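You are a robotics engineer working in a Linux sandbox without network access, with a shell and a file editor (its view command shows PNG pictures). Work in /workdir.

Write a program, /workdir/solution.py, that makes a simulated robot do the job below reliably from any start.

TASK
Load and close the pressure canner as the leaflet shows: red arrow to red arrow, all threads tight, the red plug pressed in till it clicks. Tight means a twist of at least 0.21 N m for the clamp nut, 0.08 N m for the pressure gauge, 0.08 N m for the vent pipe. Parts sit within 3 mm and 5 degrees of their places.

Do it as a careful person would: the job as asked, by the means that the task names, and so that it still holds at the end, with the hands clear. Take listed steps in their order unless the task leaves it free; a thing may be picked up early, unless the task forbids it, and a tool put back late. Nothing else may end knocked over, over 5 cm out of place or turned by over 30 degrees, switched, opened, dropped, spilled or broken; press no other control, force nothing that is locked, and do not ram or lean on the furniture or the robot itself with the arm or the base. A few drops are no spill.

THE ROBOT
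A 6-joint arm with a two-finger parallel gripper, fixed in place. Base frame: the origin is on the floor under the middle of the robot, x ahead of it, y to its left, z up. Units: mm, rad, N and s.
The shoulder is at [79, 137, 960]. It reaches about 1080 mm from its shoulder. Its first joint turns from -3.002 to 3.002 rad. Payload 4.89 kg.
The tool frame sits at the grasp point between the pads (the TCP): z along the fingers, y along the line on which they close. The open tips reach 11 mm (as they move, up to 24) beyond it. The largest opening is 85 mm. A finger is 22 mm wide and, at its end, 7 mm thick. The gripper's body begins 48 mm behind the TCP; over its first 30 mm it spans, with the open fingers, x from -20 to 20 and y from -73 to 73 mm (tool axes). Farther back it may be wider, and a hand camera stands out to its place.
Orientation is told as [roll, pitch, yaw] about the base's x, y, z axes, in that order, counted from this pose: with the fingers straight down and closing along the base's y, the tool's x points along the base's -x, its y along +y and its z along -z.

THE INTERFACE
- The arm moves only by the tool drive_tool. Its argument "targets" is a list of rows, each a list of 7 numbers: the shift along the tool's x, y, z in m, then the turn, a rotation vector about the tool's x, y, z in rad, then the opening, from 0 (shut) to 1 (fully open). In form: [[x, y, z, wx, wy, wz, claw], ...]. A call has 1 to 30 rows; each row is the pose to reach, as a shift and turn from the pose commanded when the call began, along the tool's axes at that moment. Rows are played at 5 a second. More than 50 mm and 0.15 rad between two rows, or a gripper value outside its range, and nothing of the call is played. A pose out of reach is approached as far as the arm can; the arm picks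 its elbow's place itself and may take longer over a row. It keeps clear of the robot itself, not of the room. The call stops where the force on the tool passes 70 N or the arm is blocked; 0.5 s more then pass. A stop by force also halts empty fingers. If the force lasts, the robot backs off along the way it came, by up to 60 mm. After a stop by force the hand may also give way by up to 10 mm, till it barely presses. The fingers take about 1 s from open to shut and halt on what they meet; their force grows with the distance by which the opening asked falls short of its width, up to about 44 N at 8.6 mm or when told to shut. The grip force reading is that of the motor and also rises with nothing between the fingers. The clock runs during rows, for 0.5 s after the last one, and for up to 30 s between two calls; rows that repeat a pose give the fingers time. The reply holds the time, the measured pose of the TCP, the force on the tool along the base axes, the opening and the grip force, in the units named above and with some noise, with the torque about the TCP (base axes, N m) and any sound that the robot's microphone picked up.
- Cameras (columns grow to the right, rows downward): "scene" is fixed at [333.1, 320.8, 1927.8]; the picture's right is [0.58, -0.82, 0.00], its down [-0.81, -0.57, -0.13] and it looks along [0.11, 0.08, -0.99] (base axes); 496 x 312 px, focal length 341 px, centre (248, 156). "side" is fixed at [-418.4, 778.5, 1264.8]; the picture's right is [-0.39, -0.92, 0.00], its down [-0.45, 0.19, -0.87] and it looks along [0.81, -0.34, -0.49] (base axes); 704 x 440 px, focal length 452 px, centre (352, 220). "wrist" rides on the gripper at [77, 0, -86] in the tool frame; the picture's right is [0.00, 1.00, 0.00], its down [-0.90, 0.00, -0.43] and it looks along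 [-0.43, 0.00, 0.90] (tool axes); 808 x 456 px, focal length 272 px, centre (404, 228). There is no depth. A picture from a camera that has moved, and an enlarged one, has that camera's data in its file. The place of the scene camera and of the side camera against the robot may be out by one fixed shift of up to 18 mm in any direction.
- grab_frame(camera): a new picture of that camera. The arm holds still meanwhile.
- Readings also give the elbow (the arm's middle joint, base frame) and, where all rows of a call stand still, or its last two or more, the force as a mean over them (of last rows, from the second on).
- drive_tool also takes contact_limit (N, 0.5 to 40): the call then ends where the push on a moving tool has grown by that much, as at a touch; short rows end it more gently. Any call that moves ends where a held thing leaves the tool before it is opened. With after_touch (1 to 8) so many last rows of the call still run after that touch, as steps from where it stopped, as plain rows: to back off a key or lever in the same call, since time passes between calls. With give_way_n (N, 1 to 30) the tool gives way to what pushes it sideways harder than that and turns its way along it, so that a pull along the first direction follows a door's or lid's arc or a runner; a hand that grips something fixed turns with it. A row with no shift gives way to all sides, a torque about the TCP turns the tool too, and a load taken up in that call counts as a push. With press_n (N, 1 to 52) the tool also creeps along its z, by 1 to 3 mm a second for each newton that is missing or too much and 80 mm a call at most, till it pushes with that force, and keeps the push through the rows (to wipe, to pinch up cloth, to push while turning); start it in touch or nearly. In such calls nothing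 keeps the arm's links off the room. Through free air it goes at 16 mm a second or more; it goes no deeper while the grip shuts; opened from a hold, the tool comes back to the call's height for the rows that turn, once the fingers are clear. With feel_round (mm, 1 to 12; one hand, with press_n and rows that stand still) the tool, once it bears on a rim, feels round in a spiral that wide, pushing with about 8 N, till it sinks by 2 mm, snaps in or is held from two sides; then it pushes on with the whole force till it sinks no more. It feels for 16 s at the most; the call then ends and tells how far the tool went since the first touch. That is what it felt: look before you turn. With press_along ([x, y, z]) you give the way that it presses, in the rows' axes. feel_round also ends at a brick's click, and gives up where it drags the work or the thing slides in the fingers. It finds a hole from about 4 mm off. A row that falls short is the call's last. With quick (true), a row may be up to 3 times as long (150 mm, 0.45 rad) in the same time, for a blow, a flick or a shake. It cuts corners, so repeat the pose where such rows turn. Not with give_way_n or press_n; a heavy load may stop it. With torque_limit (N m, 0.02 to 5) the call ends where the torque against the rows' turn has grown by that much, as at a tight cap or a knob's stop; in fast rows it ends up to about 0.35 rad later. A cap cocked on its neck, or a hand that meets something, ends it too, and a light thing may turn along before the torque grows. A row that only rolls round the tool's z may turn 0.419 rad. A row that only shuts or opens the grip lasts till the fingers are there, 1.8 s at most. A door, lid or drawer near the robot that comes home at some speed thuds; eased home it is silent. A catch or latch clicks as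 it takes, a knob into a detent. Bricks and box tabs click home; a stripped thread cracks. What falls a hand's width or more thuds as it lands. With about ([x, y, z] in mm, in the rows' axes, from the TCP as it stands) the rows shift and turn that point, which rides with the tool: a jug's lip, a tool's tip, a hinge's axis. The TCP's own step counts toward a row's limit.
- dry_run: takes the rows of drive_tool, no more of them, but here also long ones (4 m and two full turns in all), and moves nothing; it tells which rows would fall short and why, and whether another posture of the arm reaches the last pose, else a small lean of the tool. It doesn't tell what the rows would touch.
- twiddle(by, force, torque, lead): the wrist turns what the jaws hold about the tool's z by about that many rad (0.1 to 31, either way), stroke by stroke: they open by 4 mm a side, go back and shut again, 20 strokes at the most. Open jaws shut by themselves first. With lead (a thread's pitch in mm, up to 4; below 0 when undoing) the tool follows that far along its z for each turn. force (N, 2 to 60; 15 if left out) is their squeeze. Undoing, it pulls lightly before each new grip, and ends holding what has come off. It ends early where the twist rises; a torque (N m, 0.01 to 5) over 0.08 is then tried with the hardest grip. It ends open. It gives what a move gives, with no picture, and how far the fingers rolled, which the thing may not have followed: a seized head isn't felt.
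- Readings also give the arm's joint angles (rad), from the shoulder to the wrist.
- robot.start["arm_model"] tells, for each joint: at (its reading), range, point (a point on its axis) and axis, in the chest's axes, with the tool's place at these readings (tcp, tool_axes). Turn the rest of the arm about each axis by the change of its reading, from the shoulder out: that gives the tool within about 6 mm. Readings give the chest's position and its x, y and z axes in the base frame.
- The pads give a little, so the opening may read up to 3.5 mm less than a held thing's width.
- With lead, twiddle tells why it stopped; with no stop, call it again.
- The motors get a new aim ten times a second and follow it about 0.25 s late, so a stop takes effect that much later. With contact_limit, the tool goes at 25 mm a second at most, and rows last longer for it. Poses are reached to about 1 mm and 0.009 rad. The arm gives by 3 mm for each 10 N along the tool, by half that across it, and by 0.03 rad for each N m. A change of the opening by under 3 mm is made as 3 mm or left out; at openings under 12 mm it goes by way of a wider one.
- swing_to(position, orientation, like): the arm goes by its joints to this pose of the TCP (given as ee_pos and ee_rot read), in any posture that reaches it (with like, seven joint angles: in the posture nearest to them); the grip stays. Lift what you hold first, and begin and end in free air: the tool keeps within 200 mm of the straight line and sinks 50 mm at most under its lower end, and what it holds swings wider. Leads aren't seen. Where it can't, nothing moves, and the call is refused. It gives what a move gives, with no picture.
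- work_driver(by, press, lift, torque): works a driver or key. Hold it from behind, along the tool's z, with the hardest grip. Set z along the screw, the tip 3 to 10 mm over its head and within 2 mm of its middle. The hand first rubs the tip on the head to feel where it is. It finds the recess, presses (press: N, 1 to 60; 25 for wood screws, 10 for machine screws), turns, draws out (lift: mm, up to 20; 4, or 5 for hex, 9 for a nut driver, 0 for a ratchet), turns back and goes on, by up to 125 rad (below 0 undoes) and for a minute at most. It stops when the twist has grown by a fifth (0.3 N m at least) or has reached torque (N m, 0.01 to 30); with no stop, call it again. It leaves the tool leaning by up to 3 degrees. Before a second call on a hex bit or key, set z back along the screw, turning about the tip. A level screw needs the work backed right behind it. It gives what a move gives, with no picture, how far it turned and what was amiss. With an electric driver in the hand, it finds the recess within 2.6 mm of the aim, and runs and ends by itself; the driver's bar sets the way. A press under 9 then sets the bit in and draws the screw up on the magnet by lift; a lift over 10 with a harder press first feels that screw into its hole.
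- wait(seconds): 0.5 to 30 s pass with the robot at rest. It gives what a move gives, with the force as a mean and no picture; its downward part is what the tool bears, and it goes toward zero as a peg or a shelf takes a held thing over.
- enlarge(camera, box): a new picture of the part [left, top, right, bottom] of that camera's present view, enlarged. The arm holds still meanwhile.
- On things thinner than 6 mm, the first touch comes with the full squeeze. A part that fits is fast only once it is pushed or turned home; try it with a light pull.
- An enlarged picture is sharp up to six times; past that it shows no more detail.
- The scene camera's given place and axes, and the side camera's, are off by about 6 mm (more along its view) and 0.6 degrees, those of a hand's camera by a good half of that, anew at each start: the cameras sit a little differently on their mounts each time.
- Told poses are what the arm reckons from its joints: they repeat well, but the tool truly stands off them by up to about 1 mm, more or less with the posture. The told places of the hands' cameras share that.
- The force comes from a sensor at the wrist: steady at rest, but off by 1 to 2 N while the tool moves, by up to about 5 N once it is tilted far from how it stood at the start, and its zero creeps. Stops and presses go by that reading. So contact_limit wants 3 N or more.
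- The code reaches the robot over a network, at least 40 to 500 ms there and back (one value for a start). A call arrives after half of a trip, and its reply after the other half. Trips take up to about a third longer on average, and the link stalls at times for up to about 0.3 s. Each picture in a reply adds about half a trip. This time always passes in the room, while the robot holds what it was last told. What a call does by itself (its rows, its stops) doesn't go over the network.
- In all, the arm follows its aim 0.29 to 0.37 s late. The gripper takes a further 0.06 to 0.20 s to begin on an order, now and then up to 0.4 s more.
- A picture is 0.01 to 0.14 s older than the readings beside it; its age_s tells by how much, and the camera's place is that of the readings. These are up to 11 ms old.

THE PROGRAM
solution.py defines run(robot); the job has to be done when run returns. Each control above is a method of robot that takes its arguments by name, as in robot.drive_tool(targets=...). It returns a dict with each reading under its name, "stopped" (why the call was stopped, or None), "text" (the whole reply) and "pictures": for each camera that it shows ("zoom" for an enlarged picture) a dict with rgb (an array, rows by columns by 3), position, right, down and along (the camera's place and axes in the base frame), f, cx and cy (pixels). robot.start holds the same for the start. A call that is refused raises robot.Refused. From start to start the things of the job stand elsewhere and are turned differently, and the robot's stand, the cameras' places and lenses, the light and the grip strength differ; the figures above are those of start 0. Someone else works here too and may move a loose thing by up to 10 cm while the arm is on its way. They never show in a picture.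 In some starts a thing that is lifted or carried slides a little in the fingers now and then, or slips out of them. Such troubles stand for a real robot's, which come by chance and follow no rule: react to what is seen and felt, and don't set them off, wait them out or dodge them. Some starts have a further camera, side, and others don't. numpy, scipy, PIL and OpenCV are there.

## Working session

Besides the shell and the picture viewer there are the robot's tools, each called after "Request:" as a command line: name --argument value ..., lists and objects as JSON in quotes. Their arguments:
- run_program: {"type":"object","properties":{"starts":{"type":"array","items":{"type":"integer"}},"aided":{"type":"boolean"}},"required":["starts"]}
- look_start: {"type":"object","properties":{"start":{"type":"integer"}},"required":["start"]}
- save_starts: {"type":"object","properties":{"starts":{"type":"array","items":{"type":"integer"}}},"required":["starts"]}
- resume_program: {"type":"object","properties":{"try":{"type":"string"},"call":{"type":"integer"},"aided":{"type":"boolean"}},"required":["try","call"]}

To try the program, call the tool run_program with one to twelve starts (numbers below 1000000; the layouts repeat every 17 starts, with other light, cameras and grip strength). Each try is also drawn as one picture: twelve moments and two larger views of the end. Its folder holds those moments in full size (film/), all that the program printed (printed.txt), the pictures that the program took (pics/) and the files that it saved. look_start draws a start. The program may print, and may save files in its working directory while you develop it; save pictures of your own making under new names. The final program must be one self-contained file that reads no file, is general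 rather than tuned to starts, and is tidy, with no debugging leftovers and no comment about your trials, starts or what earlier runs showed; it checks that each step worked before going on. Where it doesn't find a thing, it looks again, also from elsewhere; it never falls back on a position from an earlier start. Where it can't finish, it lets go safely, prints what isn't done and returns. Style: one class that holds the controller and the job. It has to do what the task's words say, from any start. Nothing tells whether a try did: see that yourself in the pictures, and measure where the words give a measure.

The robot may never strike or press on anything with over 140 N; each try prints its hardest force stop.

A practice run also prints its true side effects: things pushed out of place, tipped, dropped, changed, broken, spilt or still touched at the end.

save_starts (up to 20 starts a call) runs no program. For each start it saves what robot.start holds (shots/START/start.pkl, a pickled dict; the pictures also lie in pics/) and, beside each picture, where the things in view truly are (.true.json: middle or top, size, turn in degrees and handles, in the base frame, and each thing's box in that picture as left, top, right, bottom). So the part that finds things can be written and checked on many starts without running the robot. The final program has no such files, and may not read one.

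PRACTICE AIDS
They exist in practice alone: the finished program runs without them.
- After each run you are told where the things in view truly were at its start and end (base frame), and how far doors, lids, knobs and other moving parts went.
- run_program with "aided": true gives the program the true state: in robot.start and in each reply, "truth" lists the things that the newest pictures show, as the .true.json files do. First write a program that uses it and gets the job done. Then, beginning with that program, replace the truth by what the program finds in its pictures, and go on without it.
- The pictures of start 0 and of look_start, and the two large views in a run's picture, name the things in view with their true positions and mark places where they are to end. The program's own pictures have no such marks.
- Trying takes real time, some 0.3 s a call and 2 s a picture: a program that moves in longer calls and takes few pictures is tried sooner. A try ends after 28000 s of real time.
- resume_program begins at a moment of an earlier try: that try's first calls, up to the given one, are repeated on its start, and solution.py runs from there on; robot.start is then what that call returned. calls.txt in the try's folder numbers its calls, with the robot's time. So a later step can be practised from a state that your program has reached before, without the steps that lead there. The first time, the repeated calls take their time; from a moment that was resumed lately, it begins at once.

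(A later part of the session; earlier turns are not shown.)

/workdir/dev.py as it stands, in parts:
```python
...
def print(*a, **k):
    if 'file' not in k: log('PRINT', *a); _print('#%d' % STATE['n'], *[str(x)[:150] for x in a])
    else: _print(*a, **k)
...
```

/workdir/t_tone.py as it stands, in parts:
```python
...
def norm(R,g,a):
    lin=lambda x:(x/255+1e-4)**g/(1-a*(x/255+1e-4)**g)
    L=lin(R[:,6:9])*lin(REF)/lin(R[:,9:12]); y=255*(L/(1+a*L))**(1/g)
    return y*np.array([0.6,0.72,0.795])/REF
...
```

Request:
run_program --starts '[1002,1005,1006,1007,1010,1012]'

```text
start 1002: the program ran to its end; ended at 1789 s after 799 calls; force stops 0; side effects: none; picture: runs/026_start1002/film.png
truly, at the start (base frame, mm): canner pot middle [419.0, 419.0, 800.0], turned -45.0 degrees; jar rack middle [672.0, 301.0, 779.0], turned 35.0 degrees; small relish jar middle [301.0, 299.0, 770.0], turned -33.0 degrees; small relish jar middle [563.0, 171.0, 770.0], turned 99.0 degrees; small relish jar middle [789.0, 37.0, 770.0], turned -171.0 degrees; small relish jar middle [609.0, 46.0, 770.0], turned -41.0 degrees; canner lid middle [222.0, 765.0, 761.0], turned -166.0 degrees; regulator weight middle [440.0, 164.0, 748.0], turned -138.0 degrees; clamp nut middle [192.0, 489.0, 743.0], turned 85.0 degrees; clamp nut middle [106.0, 583.0, 743.0], turned -97.0 degrees; clamp nut middle [376.0, 634.0, 743.0], turned -132.0 degrees; clamp nut middle [12.0, 614.0, 743.0], turned 8.0 degrees; pressure gauge middle [809.0, 137.0, 756.0], turned -150.0 degrees; vent pipe middle [692.0, -39.0, 745.0], turned -132.0 degrees; safety plug middle [466.0, 107.0, 746.0], turned -22.0 degrees
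truly, at the end (base frame, mm): canner pot middle [418.0, 419.0, 800.0], turned -45.0 degrees; jar rack middle [428.0, 427.0, 785.0], turned 45.0 degrees; small relish jar middle [428.0, 480.0, 781.0], turned 19.0 degrees; small relish jar middle [376.0, 429.0, 781.0], turned 106.0 degrees; small relish jar middle [480.0, 428.0, 781.0], turned -149.0 degrees; small relish jar middle [428.0, 375.0, 781.0], turned -109.0 degrees; canner lid middle [428.0, 428.0, 859.0], turned -45.0 degrees; regulator weight middle [444.0, 367.0, 897.0], turned -116.0 degrees; clamp nut middle [546.0, 427.0, 858.0], turned 31.0 degrees; clamp nut middle [308.0, 428.0, 858.0], turned -172.0 degrees; clamp nut middle [426.0, 309.0, 858.0], turned 173.0 degrees; clamp nut middle [427.0, 547.0, 858.0], turned -67.0 degrees; pressure gauge middle [473.0, 473.0, 879.0], turned -108.0 degrees; vent pipe middle [444.0, 366.0, 880.0], turned -159.0 degrees; safety plug middle [366.0, 445.0, 868.0], turned 16.0 degrees; leaflet middle [714.0, 607.0, 868.0], turned -50.0 degrees
The canner is loaded and closed.

start 1005: the program ran to its end; ended at 1524 s after 780 calls; force stops 0; side effects: none; picture: runs/026_start1005/film.png
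truly, at the start (base frame, mm): canner pot middle [526.0, 526.0, 800.0], turned -45.0 degrees; jar rack middle [770.0, 383.0, 779.0], turned 41.0 degrees; small relish jar middle [473.0, 345.0, 770.0], turned -19.0 degrees; small relish jar middle [587.0, 302.0, 770.0], turned -76.0 degrees; small relish jar middle [675.0, 156.0, 770.0], turned -178.0 degrees; small relish jar middle [842.0, 72.0, 770.0], turned -98.0 degrees; canner lid middle [279.0, 833.0, 761.0], turned 151.0 degrees; regulator weight middle [324.0, 605.0, 748.0], turned -97.0 degrees; clamp nut middle [342.0, 472.0, 743.0], turned 5.0 degrees; clamp nut middle [244.0, 623.0, 743.0], turned 128.0 degrees; clamp nut middle [394.0, 429.0, 743.0], turned -15.0 degrees; clamp nut middle [284.0, 535.0, 743.0], turned 25.0 degrees; pressure gauge middle [941.0, 226.0, 756.0], turned -45.0 degrees; vent pipe middle [708.0, 240.0, 745.0], turned 28.0 degrees; safety plug middle [554.0, 202.0, 746.0], turned 131.0 degrees
truly, at the end (base frame, mm): canner pot middle [527.0, 526.0, 800.0], turned -45.0 degrees; jar rack middle [536.0, 533.0, 785.0], turned 45.0 degrees; small relish jar middle [536.0, 585.0, 781.0], turned 33.0 degrees; small relish jar middle [485.0, 534.0, 781.0], turned -84.0 degrees; small relish jar middle [536.0, 482.0, 781.0], turned 99.0 degrees; small relish jar middle [589.0, 534.0, 781.0], turned -91.0 degrees; canner lid middle [535.0, 533.0, 859.0], turned -45.0 degrees; regulator weight middle [552.0, 472.0, 897.0], turned -119.0 degrees; clamp nut middle [416.0, 535.0, 858.0], turned -25.0 degrees; clamp nut middle [535.0, 415.0, 858.0], turned 74.0 degrees; clamp nut middle [654.0, 533.0, 858.0], turned -32.0 degrees; clamp nut middle [536.0, 653.0, 858.0], turned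 -19.0 degrees; pressure gauge middle [580.0, 578.0, 879.0], turned -12.0 degrees; vent pipe middle [551.0, 471.0, 880.0], turned -143.0 degrees; safety plug middle [473.0, 550.0, 868.0], turned 153.0 degrees; leaflet middle [741.0, 803.0, 868.0], turned -54.0 degrees
The canner is loaded and closed.

start 1006: the program ran to its end; ended at 1548 s after 764 calls; force stops 0; side effects: none; picture: runs/026_start1006/film.png
truly, at the start (base frame, mm): canner pot middle [466.0, 466.0, 800.0], turned -39.0 degrees; jar rack middle [677.0, 306.0, 779.0], turned -45.0 degrees; small relish jar middle [398.0, 303.0, 770.0], turned -41.0 degrees; small relish jar middle [583.0, 162.0, 770.0], turned 172.0 degrees; small relish jar middle [855.0, 83.0, 770.0], turned 137.0 degrees; small relish jar middle [735.0, 1.0, 770.0], turned -53.0 degrees; canner lid middle [294.0, 834.0, 761.0], turned 72.0 degrees; regulator weight middle [315.0, 373.0, 748.0], turned 27.0 degrees; clamp nut middle [167.0, 690.0, 743.0], turned 47.0 degrees; clamp nut middle [64.0, 690.0, 743.0], turned 121.0 degrees; clamp nut middle [151.0, 510.0, 743.0], turned -78.0 degrees; clamp nut middle [224.0, 539.0, 743.0], turned 17.0 degrees; pressure gauge middle [909.0, 196.0, 756.0], turned -13.0 degrees; vent pipe middle [603.0, 26.0, 745.0], turned 108.0 degrees; safety plug middle [629.0, -4.0, 746.0], turned -60.0 degrees
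truly, at the end (base frame, mm): canner pot middle [464.0, 465.0, 800.0], turned -39.0 degrees; jar rack middle [472.0, 474.0, 785.0], turned -40.0 degrees; small relish jar middle [468.0, 526.0, 781.0], turned 17.0 degrees; small relish jar middle [421.0, 469.0, 781.0], turned -175.0 degrees; small relish jar middle [524.0, 478.0, 781.0], turned 149.0 degrees; small relish jar middle [478.0, 422.0, 781.0], turned -118.0 degrees; canner lid middle [472.0, 473.0, 859.0], turned -39.0 degrees; regulator weight middle [495.0, 413.0, 897.0], turned 10.0 degrees; clamp nut middle [483.0, 356.0, 858.0], turned -39.0 degrees; clamp nut middle [460.0, 593.0, 858.0], turned 50.0 degrees; clamp nut middle [590.0, 486.0, 858.0], turned -137.0 degrees; clamp nut middle [353.0, 463.0, 858.0], turned -28.0 degrees; pressure gauge middle [513.0, 523.0, 879.0], turned 26.0 degrees; vent pipe middle [495.0, 413.0, 880.0], turned 0.0 degrees; safety plug middle [409.0, 484.0, 868.0], turned -2.0 degrees; leaflet middle [781.0, 656.0, 868.0], turned -49.0 degrees
The canner is loaded and closed.

start 1007: the program ran to its end; ended at 1611 s after 792 calls; force stops 0; side effects: none; picture: runs/026_start1007/film.png
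truly, at the start (base frame, mm): canner pot middle [444.0, 633.0, 800.0], turned -128.0 degrees; jar rack middle [647.0, 458.0, 779.0], turned -45.0 degrees; small relish jar middle [399.0, 318.0, 770.0], turned -26.0 degrees; small relish jar middle [487.0, 363.0, 770.0], turned 19.0 degrees; small relish jar middle [658.0, 101.0, 770.0], turned 155.0 degrees; small relish jar middle [842.0, 224.0, 770.0], turned 0.0 degrees; canner lid middle [146.0, 875.0, 761.0], turned 42.0 degrees; regulator weight middle [377.0, 430.0, 748.0], turned -103.0 degrees; clamp nut middle [241.0, 716.0, 743.0], turned 131.0 degrees; clamp nut middle [276.0, 471.0, 743.0], turned 40.0 degrees; clamp nut middle [-61.0, 798.0, 743.0], turned -20.0 degrees; clamp nut middle [265.0, 772.0, 743.0], turned -120.0 degrees; pressure gauge middle [578.0, 233.0, 756.0], turned 1.0 degrees; vent pipe middle [505.0, 183.0, 745.0], turned 145.0 degrees; safety plug middle [565.0, 134.0, 746.0], turned 126.0 degrees
truly, at the end (base frame, mm): canner pot middle [444.0, 633.0, 800.0], turned -129.0 degrees; jar rack middle [454.0, 625.0, 785.0], turned -39.0 degrees; small relish jar middle [448.0, 676.0, 781.0], turned 36.0 degrees; small relish jar middle [403.0, 619.0, 781.0], turned 5.0 degrees; small relish jar middle [460.0, 573.0, 781.0], turned -116.0 degrees; small relish jar middle [506.0, 631.0, 781.0], turned 11.0 degrees; canner lid middle [453.0, 626.0, 859.0], turned -129.0 degrees; regulator weight middle [395.0, 603.0, 897.0], turned -103.0 degrees; clamp nut middle [440.0, 744.0, 858.0], turned 95.0 degrees; clamp nut middle [467.0, 507.0, 858.0], turned 1.0 degrees; clamp nut middle [335.0, 612.0, 858.0], turned -80.0 degrees; clamp nut middle [572.0, 639.0, 858.0], turned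 -175.0 degrees; pressure gauge middle [504.0, 586.0, 879.0], turned 36.0 degrees; vent pipe middle [394.0, 602.0, 880.0], turned 112.0 degrees; safety plug middle [463.0, 689.0, 868.0], turned 171.0 degrees; leaflet middle [601.0, 860.0, 868.0], turned -44.0 degrees
Trying again: the jar has been moved.
The canner is loaded and closed.

start 1010: the program ran to its end; ended at 1712 s after 834 calls; force stops 0; side effects: none; picture: runs/026_start1010/film.png
truly, at the start (base frame, mm): canner pot middle [622.0, 565.0, 800.0], turned -48.0 degrees; jar rack middle [821.0, 380.0, 779.0], turned 121.0 degrees; small relish jar middle [578.0, 356.0, 770.0], turned 42.0 degrees; small relish jar middle [598.0, 266.0, 770.0], turned 33.0 degrees; small relish jar middle [705.0, 226.0, 770.0], turned 123.0 degrees; small relish jar middle [913.0, 94.0, 770.0], turned -135.0 degrees; canner lid middle [378.0, 714.0, 761.0], turned -46.0 degrees; regulator weight middle [516.0, 320.0, 748.0], turned -176.0 degrees; clamp nut middle [275.0, 860.0, 743.0], turned -114.0 degrees; clamp nut middle [154.0, 791.0, 743.0], turned -176.0 degrees; clamp nut middle [206.0, 663.0, 743.0], turned -120.0 degrees; clamp nut middle [502.0, 424.0, 743.0], turned -118.0 degrees; pressure gauge middle [978.0, 207.0, 756.0], turned 75.0 degrees; vent pipe middle [1020.0, 263.0, 745.0], turned 81.0 degrees; safety plug middle [643.0, 310.0, 746.0], turned 138.0 degrees
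truly, at the end (base frame, mm): canner pot middle [622.0, 565.0, 800.0], turned -48.0 degrees; jar rack middle [631.0, 572.0, 785.0], turned 131.0 degrees; small relish jar middle [579.0, 575.0, 781.0], turned 31.0 degrees; small relish jar middle [634.0, 623.0, 781.0], turned 97.0 degrees; small relish jar middle [627.0, 520.0, 781.0], turned 22.0 degrees; small relish jar middle [684.0, 569.0, 781.0], turned -131.0 degrees; canner lid middle [632.0, 572.0, 859.0], turned -48.0 degrees; regulator weight middle [645.0, 510.0, 897.0], turned -156.0 degrees; clamp nut middle [624.0, 454.0, 858.0], turned 178.0 degrees; clamp nut middle [638.0, 691.0, 858.0], turned 54.0 degrees; clamp nut middle [512.0, 579.0, 858.0], turned -168.0 degrees; clamp nut middle [750.0, 566.0, 858.0], turned -138.0 degrees; pressure gauge middle [680.0, 615.0, 879.0], turned 99.0 degrees; vent pipe middle [644.0, 510.0, 880.0], turned -138.0 degrees; safety plug middle [571.0, 593.0, 868.0], turned 157.0 degrees; leaflet middle [877.0, 696.0, 868.0], turned -37.0 degrees
Trying again: the rack slipped out of the fingers.
The canner is loaded and closed.

start 1012: the program ran to its end; ended at 2064 s after 918 calls; force stops 0; side effects: none; picture: runs/026_start1012/film.png
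truly, at the start (base frame, mm): canner pot middle [554.0, 610.0, 800.0], turned -128.0 degrees; jar rack middle [807.0, 468.0, 779.0], turned -60.0 degrees; small relish jar middle [565.0, 332.0, 770.0], turned -144.0 degrees; small relish jar middle [653.0, 364.0, 770.0], turned 140.0 degrees; small relish jar middle [781.0, 187.0, 770.0], turned 169.0 degrees; small relish jar middle [955.0, 268.0, 770.0], turned -164.0 degrees; canner lid middle [306.0, 861.0, 761.0], turned -122.0 degrees; regulator weight middle [418.0, 477.0, 748.0], turned 55.0 degrees; clamp nut middle [521.0, 812.0, 743.0], turned -140.0 degrees; clamp nut middle [160.0, 728.0, 743.0], turned -27.0 degrees; clamp nut middle [75.0, 792.0, 743.0], turned 75.0 degrees; clamp nut middle [235.0, 662.0, 743.0], turned -115.0 degrees; pressure gauge middle [1012.0, 387.0, 756.0], turned 0.0 degrees; vent pipe middle [608.0, 240.0, 745.0], turned 23.0 degrees; safety plug middle [704.0, 259.0, 746.0], turned -118.0 degrees
truly, at the end (base frame, mm): canner pot middle [554.0, 611.0, 800.0], turned -129.0 degrees; jar rack middle [562.0, 604.0, 785.0], turned -39.0 degrees; small relish jar middle [615.0, 609.0, 781.0], turned -145.0 degrees; small relish jar middle [556.0, 655.0, 781.0], turned -146.0 degrees; small relish jar middle [511.0, 598.0, 781.0], turned -177.0 degrees; small relish jar middle [568.0, 552.0, 781.0], turned 112.0 degrees; canner lid middle [563.0, 603.0, 859.0], turned -129.0 degrees; regulator weight middle [504.0, 581.0, 897.0], turned 53.0 degrees; clamp nut middle [445.0, 590.0, 858.0], turned -163.0 degrees; clamp nut middle [550.0, 722.0, 858.0], turned -85.0 degrees; clamp nut middle [681.0, 616.0, 858.0], turned -4.0 degrees; clamp nut middle [576.0, 485.0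, 858.0], turned -173.0 degrees; pressure gauge middle [613.0, 562.0, 879.0], turned 14.0 degrees; vent pipe middle [503.0, 581.0, 880.0], turned -137.0 degrees; safety plug middle [574.0, 666.0, 868.0], turned -90.0 degrees; leaflet middle [709.0, 874.0, 868.0], turned -55.0 degrees
Trying again: the jar has been moved.
The canner is loaded and closed.
```

```bash
cd /workdir; cp solution.py clean_026.py; ls runs/026_start1012 runs/026_start1012/film; ls runs/026_start1012/pics | wc -l; sed -n 500,506p runs/026_start1012/calls.txt | cut -c1-200; df -h /workdir | tail -1
```

```text
runs/026_start1012:
calls.txt
film
film.png
pics
printed.txt
solution.py

runs/026_start1012/film:
00_0s.png
01_54s.png
02_138s.png
03_194s.png
04_318s.png
05_487s.png
06_753s.png
07_980s.png
08_1208s.png
09_1414s.png
10_1745s.png
11_2064s.png
326
500 1208.4 s drive_tool
501 1213.8 s drive_tool
502 1217.2 s drive_tool
503 1219.0 s drive_tool
504 1222.7 s drive_tool
505 1224.3 s drive_tool
506 1228.0 s drive_tool
/dev/vda        252G   18G   64G  22% /
```

View /workdir/runs/026_start1012/film.png

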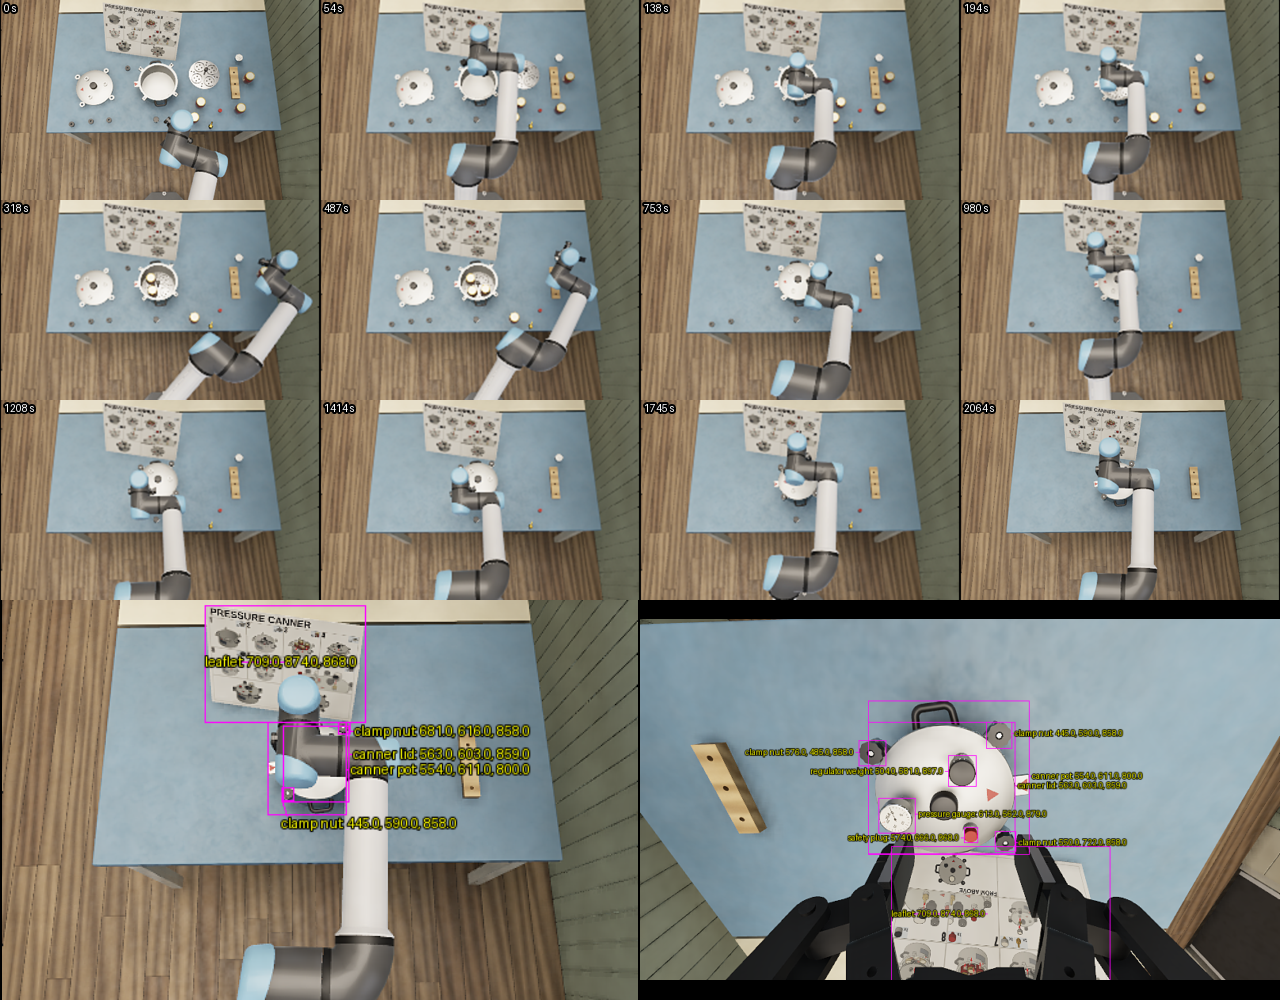

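Request:
run_program --starts '[2006,2011,2012,2014,2016,2017]'

```text
start 2006: the program ran to its end; ended at 1569 s after 783 calls; force stops 0; side effects: none; picture: runs/027_start2006/film.png
truly, at the start (base frame, mm): canner pot middle [514.0, 494.0, 800.0], turned -44.0 degrees; jar rack middle [725.0, 346.0, 779.0], turned -51.0 degrees; small relish jar middle [464.0, 281.0, 770.0], turned -38.0 degrees; small relish jar middle [606.0, 156.0, 770.0], turned 6.0 degrees; small relish jar middle [668.0, 89.0, 770.0], turned -95.0 degrees; small relish jar middle [796.0, 49.0, 770.0], turned -3.0 degrees; canner lid middle [291.0, 680.0, 761.0], turned -49.0 degrees; regulator weight middle [574.0, 697.0, 748.0], turned -154.0 degrees; clamp nut middle [48.0, 745.0, 743.0], turned 107.0 degrees; clamp nut middle [223.0, 535.0, 743.0], turned 115.0 degrees; clamp nut middle [286.0, 451.0, 743.0], turned -170.0 degrees; clamp nut middle [420.0, 366.0, 743.0], turned 88.0 degrees; pressure gauge middle [926.0, 250.0, 756.0], turned 148.0 degrees; vent pipe middle [732.0, 152.0, 745.0], turned -130.0 degrees; safety plug middle [638.0, 246.0, 746.0], turned 5.0 degrees
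truly, at the end (base frame, mm): canner pot middle [514.0, 494.0, 800.0], turned -45.0 degrees; jar rack middle [523.0, 502.0, 785.0], turned -45.0 degrees; small relish jar middle [523.0, 555.0, 781.0], turned 30.0 degrees; small relish jar middle [471.0, 502.0, 781.0], turned 16.0 degrees; small relish jar middle [523.0, 450.0, 781.0], turned -16.0 degrees; small relish jar middle [576.0, 502.0, 781.0], turned 4.0 degrees; canner lid middle [522.0, 503.0, 859.0], turned -45.0 degrees; regulator weight middle [539.0, 441.0, 897.0], turned -110.0 degrees; clamp nut middle [523.0, 384.0, 858.0], turned 37.0 degrees; clamp nut middle [522.0, 622.0, 858.0], turned 90.0 degrees; clamp nut middle [641.0, 503.0, 858.0], turned 148.0 degrees; clamp nut middle [403.0, 502.0, 858.0], turned 48.0 degrees; pressure gauge middle [567.0, 548.0, 879.0], turned -175.0 degrees; vent pipe middle [539.0, 441.0, 880.0], turned -8.0 degrees; safety plug middle [460.0, 520.0, 868.0], turned 27.0 degrees; leaflet middle [804.0, 699.0, 868.0], turned -49.0 degrees
Trying again: the weight slipped out of the fingers.
The canner is loaded and closed.

start 2011: the program ran to its end; ended at 1958 s after 865 calls; force stops 0; side effects: none; picture: runs/027_start2011/film.png
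truly, at the start (base frame, mm): canner pot middle [519.0, 622.0, 800.0], turned -47.0 degrees; jar rack middle [659.0, 386.0, 779.0], turned -53.0 degrees; small relish jar middle [474.0, 319.0, 770.0], turned 62.0 degrees; small relish jar middle [588.0, 225.0, 770.0], turned 43.0 degrees; small relish jar middle [655.0, 172.0, 770.0], turned 102.0 degrees; small relish jar middle [974.0, 390.0, 770.0], turned -126.0 degrees; canner lid middle [285.0, 846.0, 761.0], turned -59.0 degrees; regulator weight middle [540.0, 283.0, 748.0], turned 141.0 degrees; clamp nut middle [252.0, 540.0, 743.0], turned 77.0 degrees; clamp nut middle [52.0, 740.0, 743.0], turned -69.0 degrees; clamp nut middle [408.0, 400.0, 743.0], turned 12.0 degrees; clamp nut middle [175.0, 640.0, 743.0], turned 110.0 degrees; pressure gauge middle [799.0, 180.0, 756.0], turned 41.0 degrees; vent pipe middle [917.0, 432.0, 745.0], turned 72.0 degrees; safety plug middle [763.0, 575.0, 746.0], turned 80.0 degrees; fittings holder middle [817.0, 308.0, 745.0], turned -45.0 degrees
truly, at the end (base frame, mm): canner pot middle [519.0, 622.0, 800.0], turned -48.0 degrees; jar rack middle [527.0, 629.0, 785.0], turned -48.0 degrees; small relish jar middle [530.0, 681.0, 781.0], turned 111.0 degrees; small relish jar middle [476.0, 632.0, 781.0], turned 33.0 degrees; small relish jar middle [525.0, 577.0, 781.0], turned -164.0 degrees; small relish jar middle [580.0, 627.0, 781.0], turned -136.0 degrees; canner lid middle [527.0, 630.0, 859.0], turned -48.0 degrees; regulator weight middle [541.0, 568.0, 897.0], turned 161.0 degrees; clamp nut middle [409.0, 635.0, 858.0], turned 63.0 degrees; clamp nut middle [522.0, 511.0, 858.0], turned -145.0 degrees; clamp nut middle [646.0, 624.0, 858.0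], turned -29.0 degrees; clamp nut middle [533.0, 749.0, 858.0], turned 56.0 degrees; pressure gauge middle [574.0, 673.0, 879.0], turned 86.0 degrees; vent pipe middle [541.0, 568.0, 880.0], turned -144.0 degrees; safety plug middle [466.0, 649.0, 868.0], turned 100.0 degrees; leaflet middle [689.0, 890.0, 868.0], turned -50.0 degrees
Trying again: the rack has been moved.
The canner is loaded and closed.

start 2012: the program ran to its end; ended at 1672 s after 830 calls; force stops 0; side effects: none; picture: runs/027_start2012/film.png
truly, at the start (base frame, mm): canner pot middle [402.0, 575.0, 800.0], turned -137.0 degrees; jar rack middle [572.0, 391.0, 779.0], turned -42.0 degrees; small relish jar middle [448.0, 311.0, 770.0], turned -36.0 degrees; small relish jar middle [296.0, 387.0, 770.0], turned -81.0 degrees; small relish jar middle [699.0, 108.0, 770.0], turned 43.0 degrees; small relish jar middle [487.0, 171.0, 770.0], turned -68.0 degrees; canner lid middle [154.0, 831.0, 761.0], turned 51.0 degrees; regulator weight middle [253.0, 455.0, 748.0], turned -81.0 degrees; clamp nut middle [-57.0, 731.0, 743.0], turned 106.0 degrees; clamp nut middle [265.0, 718.0, 743.0], turned 5.0 degrees; clamp nut middle [95.0, 649.0, 743.0], turned -41.0 degrees; clamp nut middle [191.0, 538.0, 743.0], turned -36.0 degrees; pressure gauge middle [730.0, 182.0, 756.0], turned 121.0 degrees; vent pipe middle [761.0, 236.0, 745.0], turned 164.0 degrees; safety plug middle [407.0, 226.0, 746.0], turned 75.0 degrees
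truly, at the end (base frame, mm): canner pot middle [402.0, 575.0, 800.0], turned -137.0 degrees; jar rack middle [410.0, 566.0, 785.0], turned -47.0 degrees; small relish jar middle [359.0, 568.0, 781.0], turned 104.0 degrees; small relish jar middle [462.0, 564.0, 781.0], turned -121.0 degrees; small relish jar middle [408.0, 514.0, 781.0], turned 124.0 degrees; small relish jar middle [412.0, 618.0, 781.0], turned 13.0 degrees; canner lid middle [409.0, 567.0, 859.0], turned -137.0 degrees; regulator weight middle [347.0, 553.0, 897.0], turned -75.0 degrees; clamp nut middle [529.0, 561.0, 858.0], turned 5.0 degrees; clamp nut middle [291.0, 570.0, 858.0], turned -43.0 degrees; clamp nut middle [414.0, 685.0, 858.0], turned -76.0 degrees; clamp nut middle [405.0, 447.0, 858.0], turned -93.0 degrees; pressure gauge middle [453.0, 520.0, 879.0], turned 122.0 degrees; vent pipe middle [347.0, 553.0, 880.0], turned -129.0 degrees; safety plug middle [428.0, 628.0, 868.0], turned 110.0 degrees; leaflet middle [649.0, 712.0, 868.0], turned -47.0 degrees
The canner is loaded and closed.

start 2014: the program ran to its end; ended at 1911 s after 824 calls; force stops 0; side effects: none; picture: runs/027_start2014/film.png
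truly, at the start (base frame, mm): canner pot middle [542.0, 459.0, 800.0], turned -42.0 degrees; jar rack middle [740.0, 289.0, 779.0], turned -41.0 degrees; small relish jar middle [513.0, 238.0, 770.0], turned 20.0 degrees; small relish jar middle [617.0, 195.0, 770.0], turned -24.0 degrees; small relish jar middle [707.0, 81.0, 770.0], turned 41.0 degrees; small relish jar middle [949.0, 123.0, 770.0], turned -78.0 degrees; canner lid middle [356.0, 718.0, 761.0], turned -145.0 degrees; regulator weight middle [289.0, 520.0, 748.0], turned -129.0 degrees; clamp nut middle [217.0, 570.0, 743.0], turned -63.0 degrees; clamp nut middle [172.0, 640.0, 743.0], turned 55.0 degrees; clamp nut middle [374.0, 360.0, 743.0], turned -151.0 degrees; clamp nut middle [131.0, 751.0, 743.0], turned 82.0 degrees; pressure gauge middle [795.0, 49.0, 756.0], turned -82.0 degrees; vent pipe middle [599.0, 99.0, 745.0], turned 140.0 degrees; safety plug middle [955.0, 316.0, 746.0], turned 64.0 degrees
truly, at the end (base frame, mm): canner pot middle [541.0, 458.0, 800.0], turned -43.0 degrees; jar rack middle [548.0, 467.0, 785.0], turned -43.0 degrees; small relish jar middle [547.0, 520.0, 781.0], turned 146.0 degrees; small relish jar middle [497.0, 465.0, 781.0], turned -15.0 degrees; small relish jar middle [551.0, 415.0, 781.0], turned -39.0 degrees; small relish jar middle [600.0, 469.0, 781.0], turned -69.0 degrees; canner lid middle [549.0, 467.0, 859.0], turned -43.0 degrees; regulator weight middle [568.0, 406.0, 897.0], turned -164.0 degrees; clamp nut middle [430.0, 463.0, 858.0], turned -104.0 degrees; clamp nut middle [545.0, 586.0, 858.0], turned 3.0 degrees; clamp nut middle [668.0, 471.0, 858.0], turned -170.0 degrees; clamp nut middle [553.0, 348.0, 858.0], turned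 -14.0 degrees; pressure gauge middle [593.0, 514.0, 879.0], turned -38.0 degrees; vent pipe middle [568.0, 406.0, 880.0], turned -6.0 degrees; safety plug middle [487.0, 482.0, 868.0], turned 89.0 degrees; leaflet middle [777.0, 571.0, 868.0], turned -46.0 degrees
Trying again: the jar has been moved.
The canner is loaded and closed.

start 2016: the program ran to its end; ended at 1843 s after 821 calls; force stops 0; side effects: none; picture: runs/027_start2016/film.png
truly, at the start (base frame, mm): canner pot middle [554.0, 568.0, 800.0], turned -41.0 degrees; jar rack middle [803.0, 386.0, 779.0], turned -47.0 degrees; small relish jar middle [664.0, 285.0, 770.0], turned 156.0 degrees; small relish jar middle [784.0, 215.0, 770.0], turned 136.0 degrees; small relish jar middle [890.0, 138.0, 770.0], turned -151.0 degrees; small relish jar middle [1044.0, 250.0, 770.0], turned 118.0 degrees; canner lid middle [397.0, 813.0, 761.0], turned 126.0 degrees; regulator weight middle [732.0, 626.0, 748.0], turned -30.0 degrees; clamp nut middle [291.0, 653.0, 743.0], turned 128.0 degrees; clamp nut middle [454.0, 411.0, 743.0], turned -41.0 degrees; clamp nut middle [227.0, 709.0, 743.0], turned 72.0 degrees; clamp nut middle [338.0, 528.0, 743.0], turned 101.0 degrees; pressure gauge middle [955.0, 338.0, 768.0], turned -38.0 degrees; vent pipe middle [1019.0, 358.0, 745.0], turned 95.0 degrees; safety plug middle [914.0, 221.0, 746.0], turned -3.0 degrees
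truly, at the end (base frame, mm): canner pot middle [553.0, 568.0, 800.0], turned -41.0 degrees; jar rack middle [561.0, 577.0, 785.0], turned -42.0 degrees; small relish jar middle [559.0, 629.0, 781.0], turned -133.0 degrees; small relish jar middle [510.0, 574.0, 781.0], turned 146.0 degrees; small relish jar middle [565.0, 525.0, 781.0], turned -65.0 degrees; small relish jar middle [615.0, 579.0, 781.0], turned 114.0 degrees; canner lid middle [560.0, 577.0, 859.0], turned -41.0 degrees; regulator weight middle [581.0, 517.0, 897.0], turned -153.0 degrees; clamp nut middle [553.0, 696.0, 858.0], turned 86.0 degrees; clamp nut middle [680.0, 585.0, 858.0], turned -76.0 degrees; clamp nut middle [568.0, 458.0, 858.0], turned 4.0 degrees; clamp nut middle [442.0, 569.0, 858.0], turned 57.0 degrees; pressure gauge middle [602.0, 625.0, 879.0], turned -16.0 degrees; vent pipe middle [581.0, 516.0, 880.0], turned -153.0 degrees; safety plug middle [497.0, 589.0, 868.0], turned 84.0 degrees; leaflet middle [791.0, 802.0, 868.0], turned -40.0 degrees
Trying again: the nut has been moved.
The canner is loaded and closed.

start 2017: the program ran to its end; ended at 1932 s after 888 calls; force stops 0; side effects: none; picture: runs/027_start2017/film.png
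truly, at the start (base frame, mm): canner pot middle [467.0, 534.0, 800.0], turned -42.0 degrees; jar rack middle [701.0, 340.0, 779.0], turned -40.0 degrees; small relish jar middle [529.0, 303.0, 770.0], turned -60.0 degrees; small relish jar middle [638.0, 202.0, 770.0], turned -51.0 degrees; small relish jar middle [713.0, 123.0, 770.0], turned -52.0 degrees; small relish jar middle [901.0, 113.0, 770.0], turned -132.0 degrees; canner lid middle [290.0, 823.0, 761.0], turned 120.0 degrees; regulator weight middle [343.0, 419.0, 748.0], turned -35.0 degrees; clamp nut middle [227.0, 556.0, 743.0], turned -67.0 degrees; clamp nut middle [155.0, 569.0, 743.0], turned -179.0 degrees; clamp nut middle [114.0, 631.0, 743.0], turned 40.0 degrees; clamp nut middle [282.0, 447.0, 743.0], turned -16.0 degrees; pressure gauge middle [987.0, 349.0, 751.0], turned 102.0 degrees; vent pipe middle [804.0, 432.0, 745.0], turned 112.0 degrees; safety plug middle [535.0, 153.0, 746.0], turned 136.0 degrees
truly, at the end (base frame, mm): canner pot middle [467.0, 536.0, 800.0], turned -42.0 degrees; jar rack middle [476.0, 544.0, 785.0], turned -43.0 degrees; small relish jar middle [474.0, 596.0, 781.0], turned 3.0 degrees; small relish jar middle [424.0, 542.0, 781.0], turned -41.0 degrees; small relish jar middle [478.0, 493.0, 781.0], turned -133.0 degrees; small relish jar middle [528.0, 546.0, 781.0], turned -122.0 degrees; canner lid middle [476.0, 545.0, 859.0], turned -43.0 degrees; regulator weight middle [495.0, 484.0, 897.0], turned -39.0 degrees; clamp nut middle [469.0, 663.0, 858.0], turned -55.0 degrees; clamp nut middle [356.0, 539.0, 858.0], turned 129.0 degrees; clamp nut middle [480.0, 426.0, 858.0], turned -44.0 degrees; clamp nut middle [593.0, 550.0, 858.0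], turned -39.0 degrees; pressure gauge middle [519.0, 592.0, 879.0], turned 54.0 degrees; vent pipe middle [495.0, 483.0, 880.0], turned -139.0 degrees; safety plug middle [413.0, 559.0, 868.0], turned 175.0 degrees; leaflet middle [725.0, 734.0, 868.0], turned -40.0 degrees
Trying again: the jar slipped out of the fingers.
Trying again: the nut has been moved.
Trying again: the gauge slipped out of the fingers.
The canner is loaded and closed.
```

```bash
cd /workdir; cat > chk.py <<'E'
import numpy as np
# start: pot yaw | rack x y yaw | 4 jars | lid x y yaw | weight | 4 nuts | gauge | pipe | plug
D='''1002 -45 428 427 45 428 480 376 429 480 428 428 375 428 428 -45 444 367 546 427 308 428 426 309 427 547 473 473 444 366 366 445
1005 -45 536 533 45 536 585 485 534 536 482 589 534 535 533 -45 552 472 416 535 535 415 654 533 536 653 580 578 551 471 473 550
1006 -39 472 474 -40 468 526 421 469 524 478 478 422 472 473 -39 495 413 483 356 460 593 590 486 353 463 513 523 495 413 409 484
1007 -129 454 625 -39 448 676 403 619 460 573 506 631 453 626 -129 395 603 440 744 467 507 335 612 572 639 504 586 394 602 463 689
1010 -48 631 572 131 579 575 634 623 627 520 684 569 632 572 -48 645 510 624 454 638 691 512 579 750 566 680 615 644 510 571 593
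1012 -129 562 604 -39 615 609 556 655 511 598 568 552 563 603 -129 504 581 445 590 550 722 681 616 576 485 613 562 503 581 574 666
2006 -45 523 502 -45 523 555 471 502 523 450 576 502 522 503 -45 539 441 523 384 522 622 641 503 403 502 567 548 539 441 460 520
2011 -48 527 629 -48 530 681 476 632 525 577 580 627 527 630 -48 541 568 409 635 522 511 646 624 533 749 574 673 541 568 466 649
2012 -137 410 566 -47 359 568 462 564 408 514 412 618 409 567 -137 347 553 529 561 291 570 414 685 405 447 453 520 347 553 428 628
2014 -43 548 467 -43 547 520 497 465 551 415 600 469 549 467 -43 568 406 430 463 545 586 668 471 553 348 593 514 568 406 487 482
2016 -41 561 577 -42 559 629 510 574 565 525 615 579 560 577 -41 581 517 553 696 680 585 568 458 442 569 602 625 581 516 497 589
2017 -42 476 544 -43 474 596 424 542 478 493 528 546 476 545 -43 495 484 469 663 356 539 480 426 593 550 519 592 495 483 413 559'''
import sys
if len(sys.argv)>1: D=open(sys.argv[1]).read().strip()
def pol(r,a): a=np.radians(a); return np.stack([r*np.cos(a),r*np.sin(a)],-1)
for l in D.split('\n'):
    v=list(map(float,l.split())); s,py=v[:2]; rack=np.array(v[2:4]); ry=v[4]; jars=np.reshape(v[5:13],(4,2)); lid=np.array(v[13:15]); ly=v[15]
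    w=np.array(v[16:18]); nuts=np.reshape(v[18:26],(4,2)); g,p,pl=np.reshape(v[26:32],(3,2)); ax=nuts.mean(0)
    near=lambda P,Q: max(np.linalg.norm(Q-x,axis=1).min() for x in P)
    print(int(s),'rack %.1f (%d deg) jars %.1f / to pot %.1f lid %.1f (%d deg) nuts %.1f fittings %.1f weight %.1f'%(np.linalg.norm(rack-ax),(ry-py+45)%90-45,near(jars,rack+pol(51.9,ry+45+90*np.arange(4))),near(jars,ax+pol(51.9,py+45+90*np.arange(4))),np.linalg.norm(lid-ax),ly-py,near(nuts,ax+pol(119,py+45+90*np.arange(4))),np.linalg.norm(np.array([g,p,pl])-lid-pol(64,ly+np.array([90,-30,210])),axis=1).max(),np.linalg.norm(w-p)))
E
python chk.py; cat x_nuts.py; grep -l "STRIP" runs/*/log.txt; grep -l "UNDO\|NUT" runs/*/log.txt; cmp solution.py clean_026.py && echo same
```

```text
1002 rack 1.5 (0 deg) jars 2.0 / to pot 1.7 lid 1.3 (0 deg) nuts 0.8 fittings 0.6 weight 1.0
1005 rack 1.2 (0 deg) jars 1.5 / to pot 1.9 lid 1.0 (0 deg) nuts 1.0 fittings 0.6 weight 1.4
1006 rack 0.7 (-1 deg) jars 1.5 / to pot 2.1 lid 1.6 (0 deg) nuts 1.0 fittings 1.0 weight 0.0
1007 rack 0.7 (0 deg) jars 0.8 / to pot 1.5 lid 0.7 (0 deg) nuts 1.1 fittings 1.3 weight 1.4
1010 rack 0.5 (-1 deg) jars 1.4 / to pot 1.4 lid 1.1 (0 deg) nuts 0.8 fittings 1.4 weight 1.0
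1012 rack 1.2 (0 deg) jars 1.4 / to pot 1.6 lid 0.2 (0 deg) nuts 0.9 fittings 1.0 weight 1.0
2006 rack 1.1 (0 deg) jars 1.1 / to pot 2.0 lid 0.4 (0 deg) nuts 0.8 fittings 0.5 weight 0.0
2011 rack 0.9 (0 deg) jars 1.4 / to pot 0.9 lid 0.6 (0 deg) nuts 1.0 fittings 0.9 weight 0.0
2012 rack 0.4 (0 deg) jars 0.9 / to pot 1.2 lid 1.5 (0 deg) nuts 0.7 fittings 0.5 weight 0.0
2014 rack 1.0 (0 deg) jars 1.4 / to pot 1.1 lid 0.0 (0 deg) nuts 0.2 fittings 0.7 weight 0.0
2016 rack 0.2 (-1 deg) jars 2.3 / to pot 3.0 lid 0.8 (0 deg) nuts 1.1 fittings 0.5 weight 1.0
2017 rack 1.6 (-1 deg) jars 0.9 / to pot 2.2 lid 1.6 (-1 deg) nuts 0.8 fittings 0.8 weight 1.0

def special(L):
    nuts = []
    def soft(self, target, zero): return True
    CannerLoader.tighten = soft
    SEATS['nut']['twist'] = 0.2
    for k in range(4):
        L.install('nut', k); nuts.append([t for t in L.things if t['kind'] == 'nut' and t['state'] == 'fitted'][-1])
        log('RUN DOWN', k, 'q6', L.reply['joint angles'][6])
    def probe(k, back, level, most=34):
        thing = nuts[k]; width, period = 30.5, np.radians(36)
        square = -wrap(yaw_of(thing["frame"]) - yaw_of(L.rolled(thing['frame'][:3, 3], -UP, 0)), period)
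        L.opening = width + 14
        L.come_from_above(thing, thing['frame'][2, 3] + 7.5 + tip_reach(width), square)
        zero = np.mean([L.robot.wait(seconds=0.5)['moment'][2] for _ in range(3)])
        w = L.grip(0); out = ['w%.1f' % w]
        if w > 31:
            L.grip(42); L.roll_by(period / 2); out.append('w%.1f' % L.grip(0))
        r0 = L.roll_of(L.aim)
        out.append('m%d' % round(100 * (L.reply['moment'][2] - zero)))
        for step, count in ((-0.05, back), (0.05, most)):
            out.append('|'); w = 0
            for j in range(count):
                L.roll_by(step); m = L.reply['moment'][2] - zero
                out.append('%d' % round(100 * m) + ('H' if 'heard' in L.reply['text'] else '') + ('(%.1f)' % L.reply['width'] if abs(L.reply['width'] - w) > 0.5 else ''))
                if abs(L.reply['width'] - w) > 0.5: w = L.reply['width']
                if step > 0 and m > level or m < -0.7: break
        out.append('net %.2f rest %.2f' % (L.roll_of(L.aim) - r0, L.twist() - zero))
        log('PROBE', k, ' '.join(out))
        thing['frame'] = spun(thing['frame'], -(L.roll_of(L.aim) - r0))
        L.grip(width + 12); L.inspect(thing, k)
    for back, level in ((0, 0.2), (3, 0.33), (4, 0.45), (5, 0.65), (6, 0.65)):
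        for k in range(4): probe(k, back, level)
    L.stand_clear()
runs/010_start0/log.txt
runs/010_start13/log.txt
same
```

```bash
cd /workdir && for f in runs/02[45]_start*/log.txt; do awk -v f=$f '/==== install/{k=$5} / inspect /&&k=="jar"{sub(/.*inspect sup [0-9.]* d /,""); sub(/tilt.*/,""); s=s $0} END{print substr(f,6,12), s}' $f; done; grep -n "" runs/027_start2016/calls.txt | sed -n 140,215p | grep -v drive_tool | tr '\n' ';'; ls runs/027_start2016/pics | grep png | sed -n 30,70p | tr '\n' ' '
```

```text
024_start306 [-0.9  0.4  0.2] [-1.3  0.2 -0.1] [1.1 0.4 0. ] [0.  0.4 0.1] 
024_start311 [-0.2 -1.4 -0.1] [0.4 0.2 0. ] [-0.  -0.6  0.1] [ 0.5 -0.3  0. ] 
024_start312 [-0.7 -0.  -0. ] [ 0.2 -0.4 -0. ] [-0.3 -0.3  0. ] [-0.7  0.  -0.2] 
024_start314 [-0.2 -0.3 -0. ] [-0.3  0.7 -0. ] [ 0.7  0.7 -0.1] [-0.5 -0.  -0.1] 
024_start315 [-0.2 -0.8 -0. ] [ 0.1 -0.6 -0.1] [-0.   1.  -0.1] [ 0.9 -0.  -0. ] 
024_start317 [ 0.8 -0.7 -0.1] [-1.  -0.3 -0.1] [1.  0.4 0.2] [-0.5  0.4  0.1] 
025_start341 [ 0.5 -1.2  0.1] [-0.8 -0.2  0.1] [-0.2 -0.1  0. ] [ 0.5  0.7 -0. ] 
025_start350 [-0.3 -0.9 -0.2] [0.7 0.3 0.1] [ 0.3 -0.   0.1] [ 0.5 -0.5  0. ] 
025_start352 [ 0.1 -0.   0.1] [0.3 0.4 0.2] [ 0.7 -0.8 -0. ] [-0.3  0.5  0. ] 
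025_start353 [ 0.1 -0.7  0. ] [-0.6 -0.2 -0.1] [-0.3  0.6  0.1] [-0.5  0.4 -0.1] 
025_start354 [ 0.1 -0.8 -0. ] [-0.8  0.1 -0. ] [-0.5 -1.2 -0.1] [ 0.4 -0.4 -0. ] 
025_start355 [ 0.2 -1.  -0. ] [-0.3 -0.4 -0.1] [0.5 0.2 0.1] [ 0.2  0.8 -0. ] 
143:143 353.4 s grab_frame;146:146 358.1 s enlarge;148:148 362.3 s enlarge;151:151 369.5 s enlarge;154:154 375.5 s enlarge;157:157 386.5 s grab_frame;164:164 402.1 s grab_frame;167:167 406.2 s grab_frame;173:173 422.3 s grab_frame;176:176 427.4 s enlarge;178:178 431.7 s enlarge;181:181 438.1 s enlarge;184:184 444.2 s enlarge;187:187 450.2 s grab_frame;194:194 467.7 s grab_frame;197:197 472.9 s grab_frame;203:203 485.2 s grab_frame;206:206 491.8 s enlarge;208:208 496.1 s enlarge;211:211 502.7 s grab_frame;110_zoom.png 113_zoom.png 117_zoom.png 120_zoom.png 123_wrist.png 131_wrist.png 135_wrist.png 142_wrist.png 145_zoom.png 147_zoom.png 151_zoom.png 153_zoom.png 156_wrist.png 164_wrist.png 168_wrist.png 174_wrist.png 178_zoom.png 180_zoom.png 183_zoom.png 187_zoom.png 190_wrist.png 198_wrist.png 201_wrist.png 208_wrist.png 211_zoom.png 213_zoom.png 216_zoom.png 220_zoom.png 223_wrist.png 231_wrist.png 234_wrist.png 240_wrist.png 244_zoom.png 246_zoom.png 249_wrist.png 255_zoom.png 258_zoom.png 261_wrist.png 267_wrist.png 311_zoom.png 313_zoom.png 
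```

```bash
cd /workdir && python - <<'E'
import cv2,numpy as np
ims=[cv2.imread(f'runs/027_start2016/pics/{n}_zoom.png') for n in ('178','180','211','213')]
ims=[i[:,i.shape[1]//2-i.shape[0]//2:i.shape[1]//2+i.shape[0]//2] for i in ims]
ims=[cv2.resize(i,(600,600),interpolation=cv2.INTER_CUBIC) for i in ims]
cv2.imwrite('v/j2016.png',np.vstack([np.hstack(ims[:2]),np.hstack(ims[2:])]))
E
```

```text
(no output)
```

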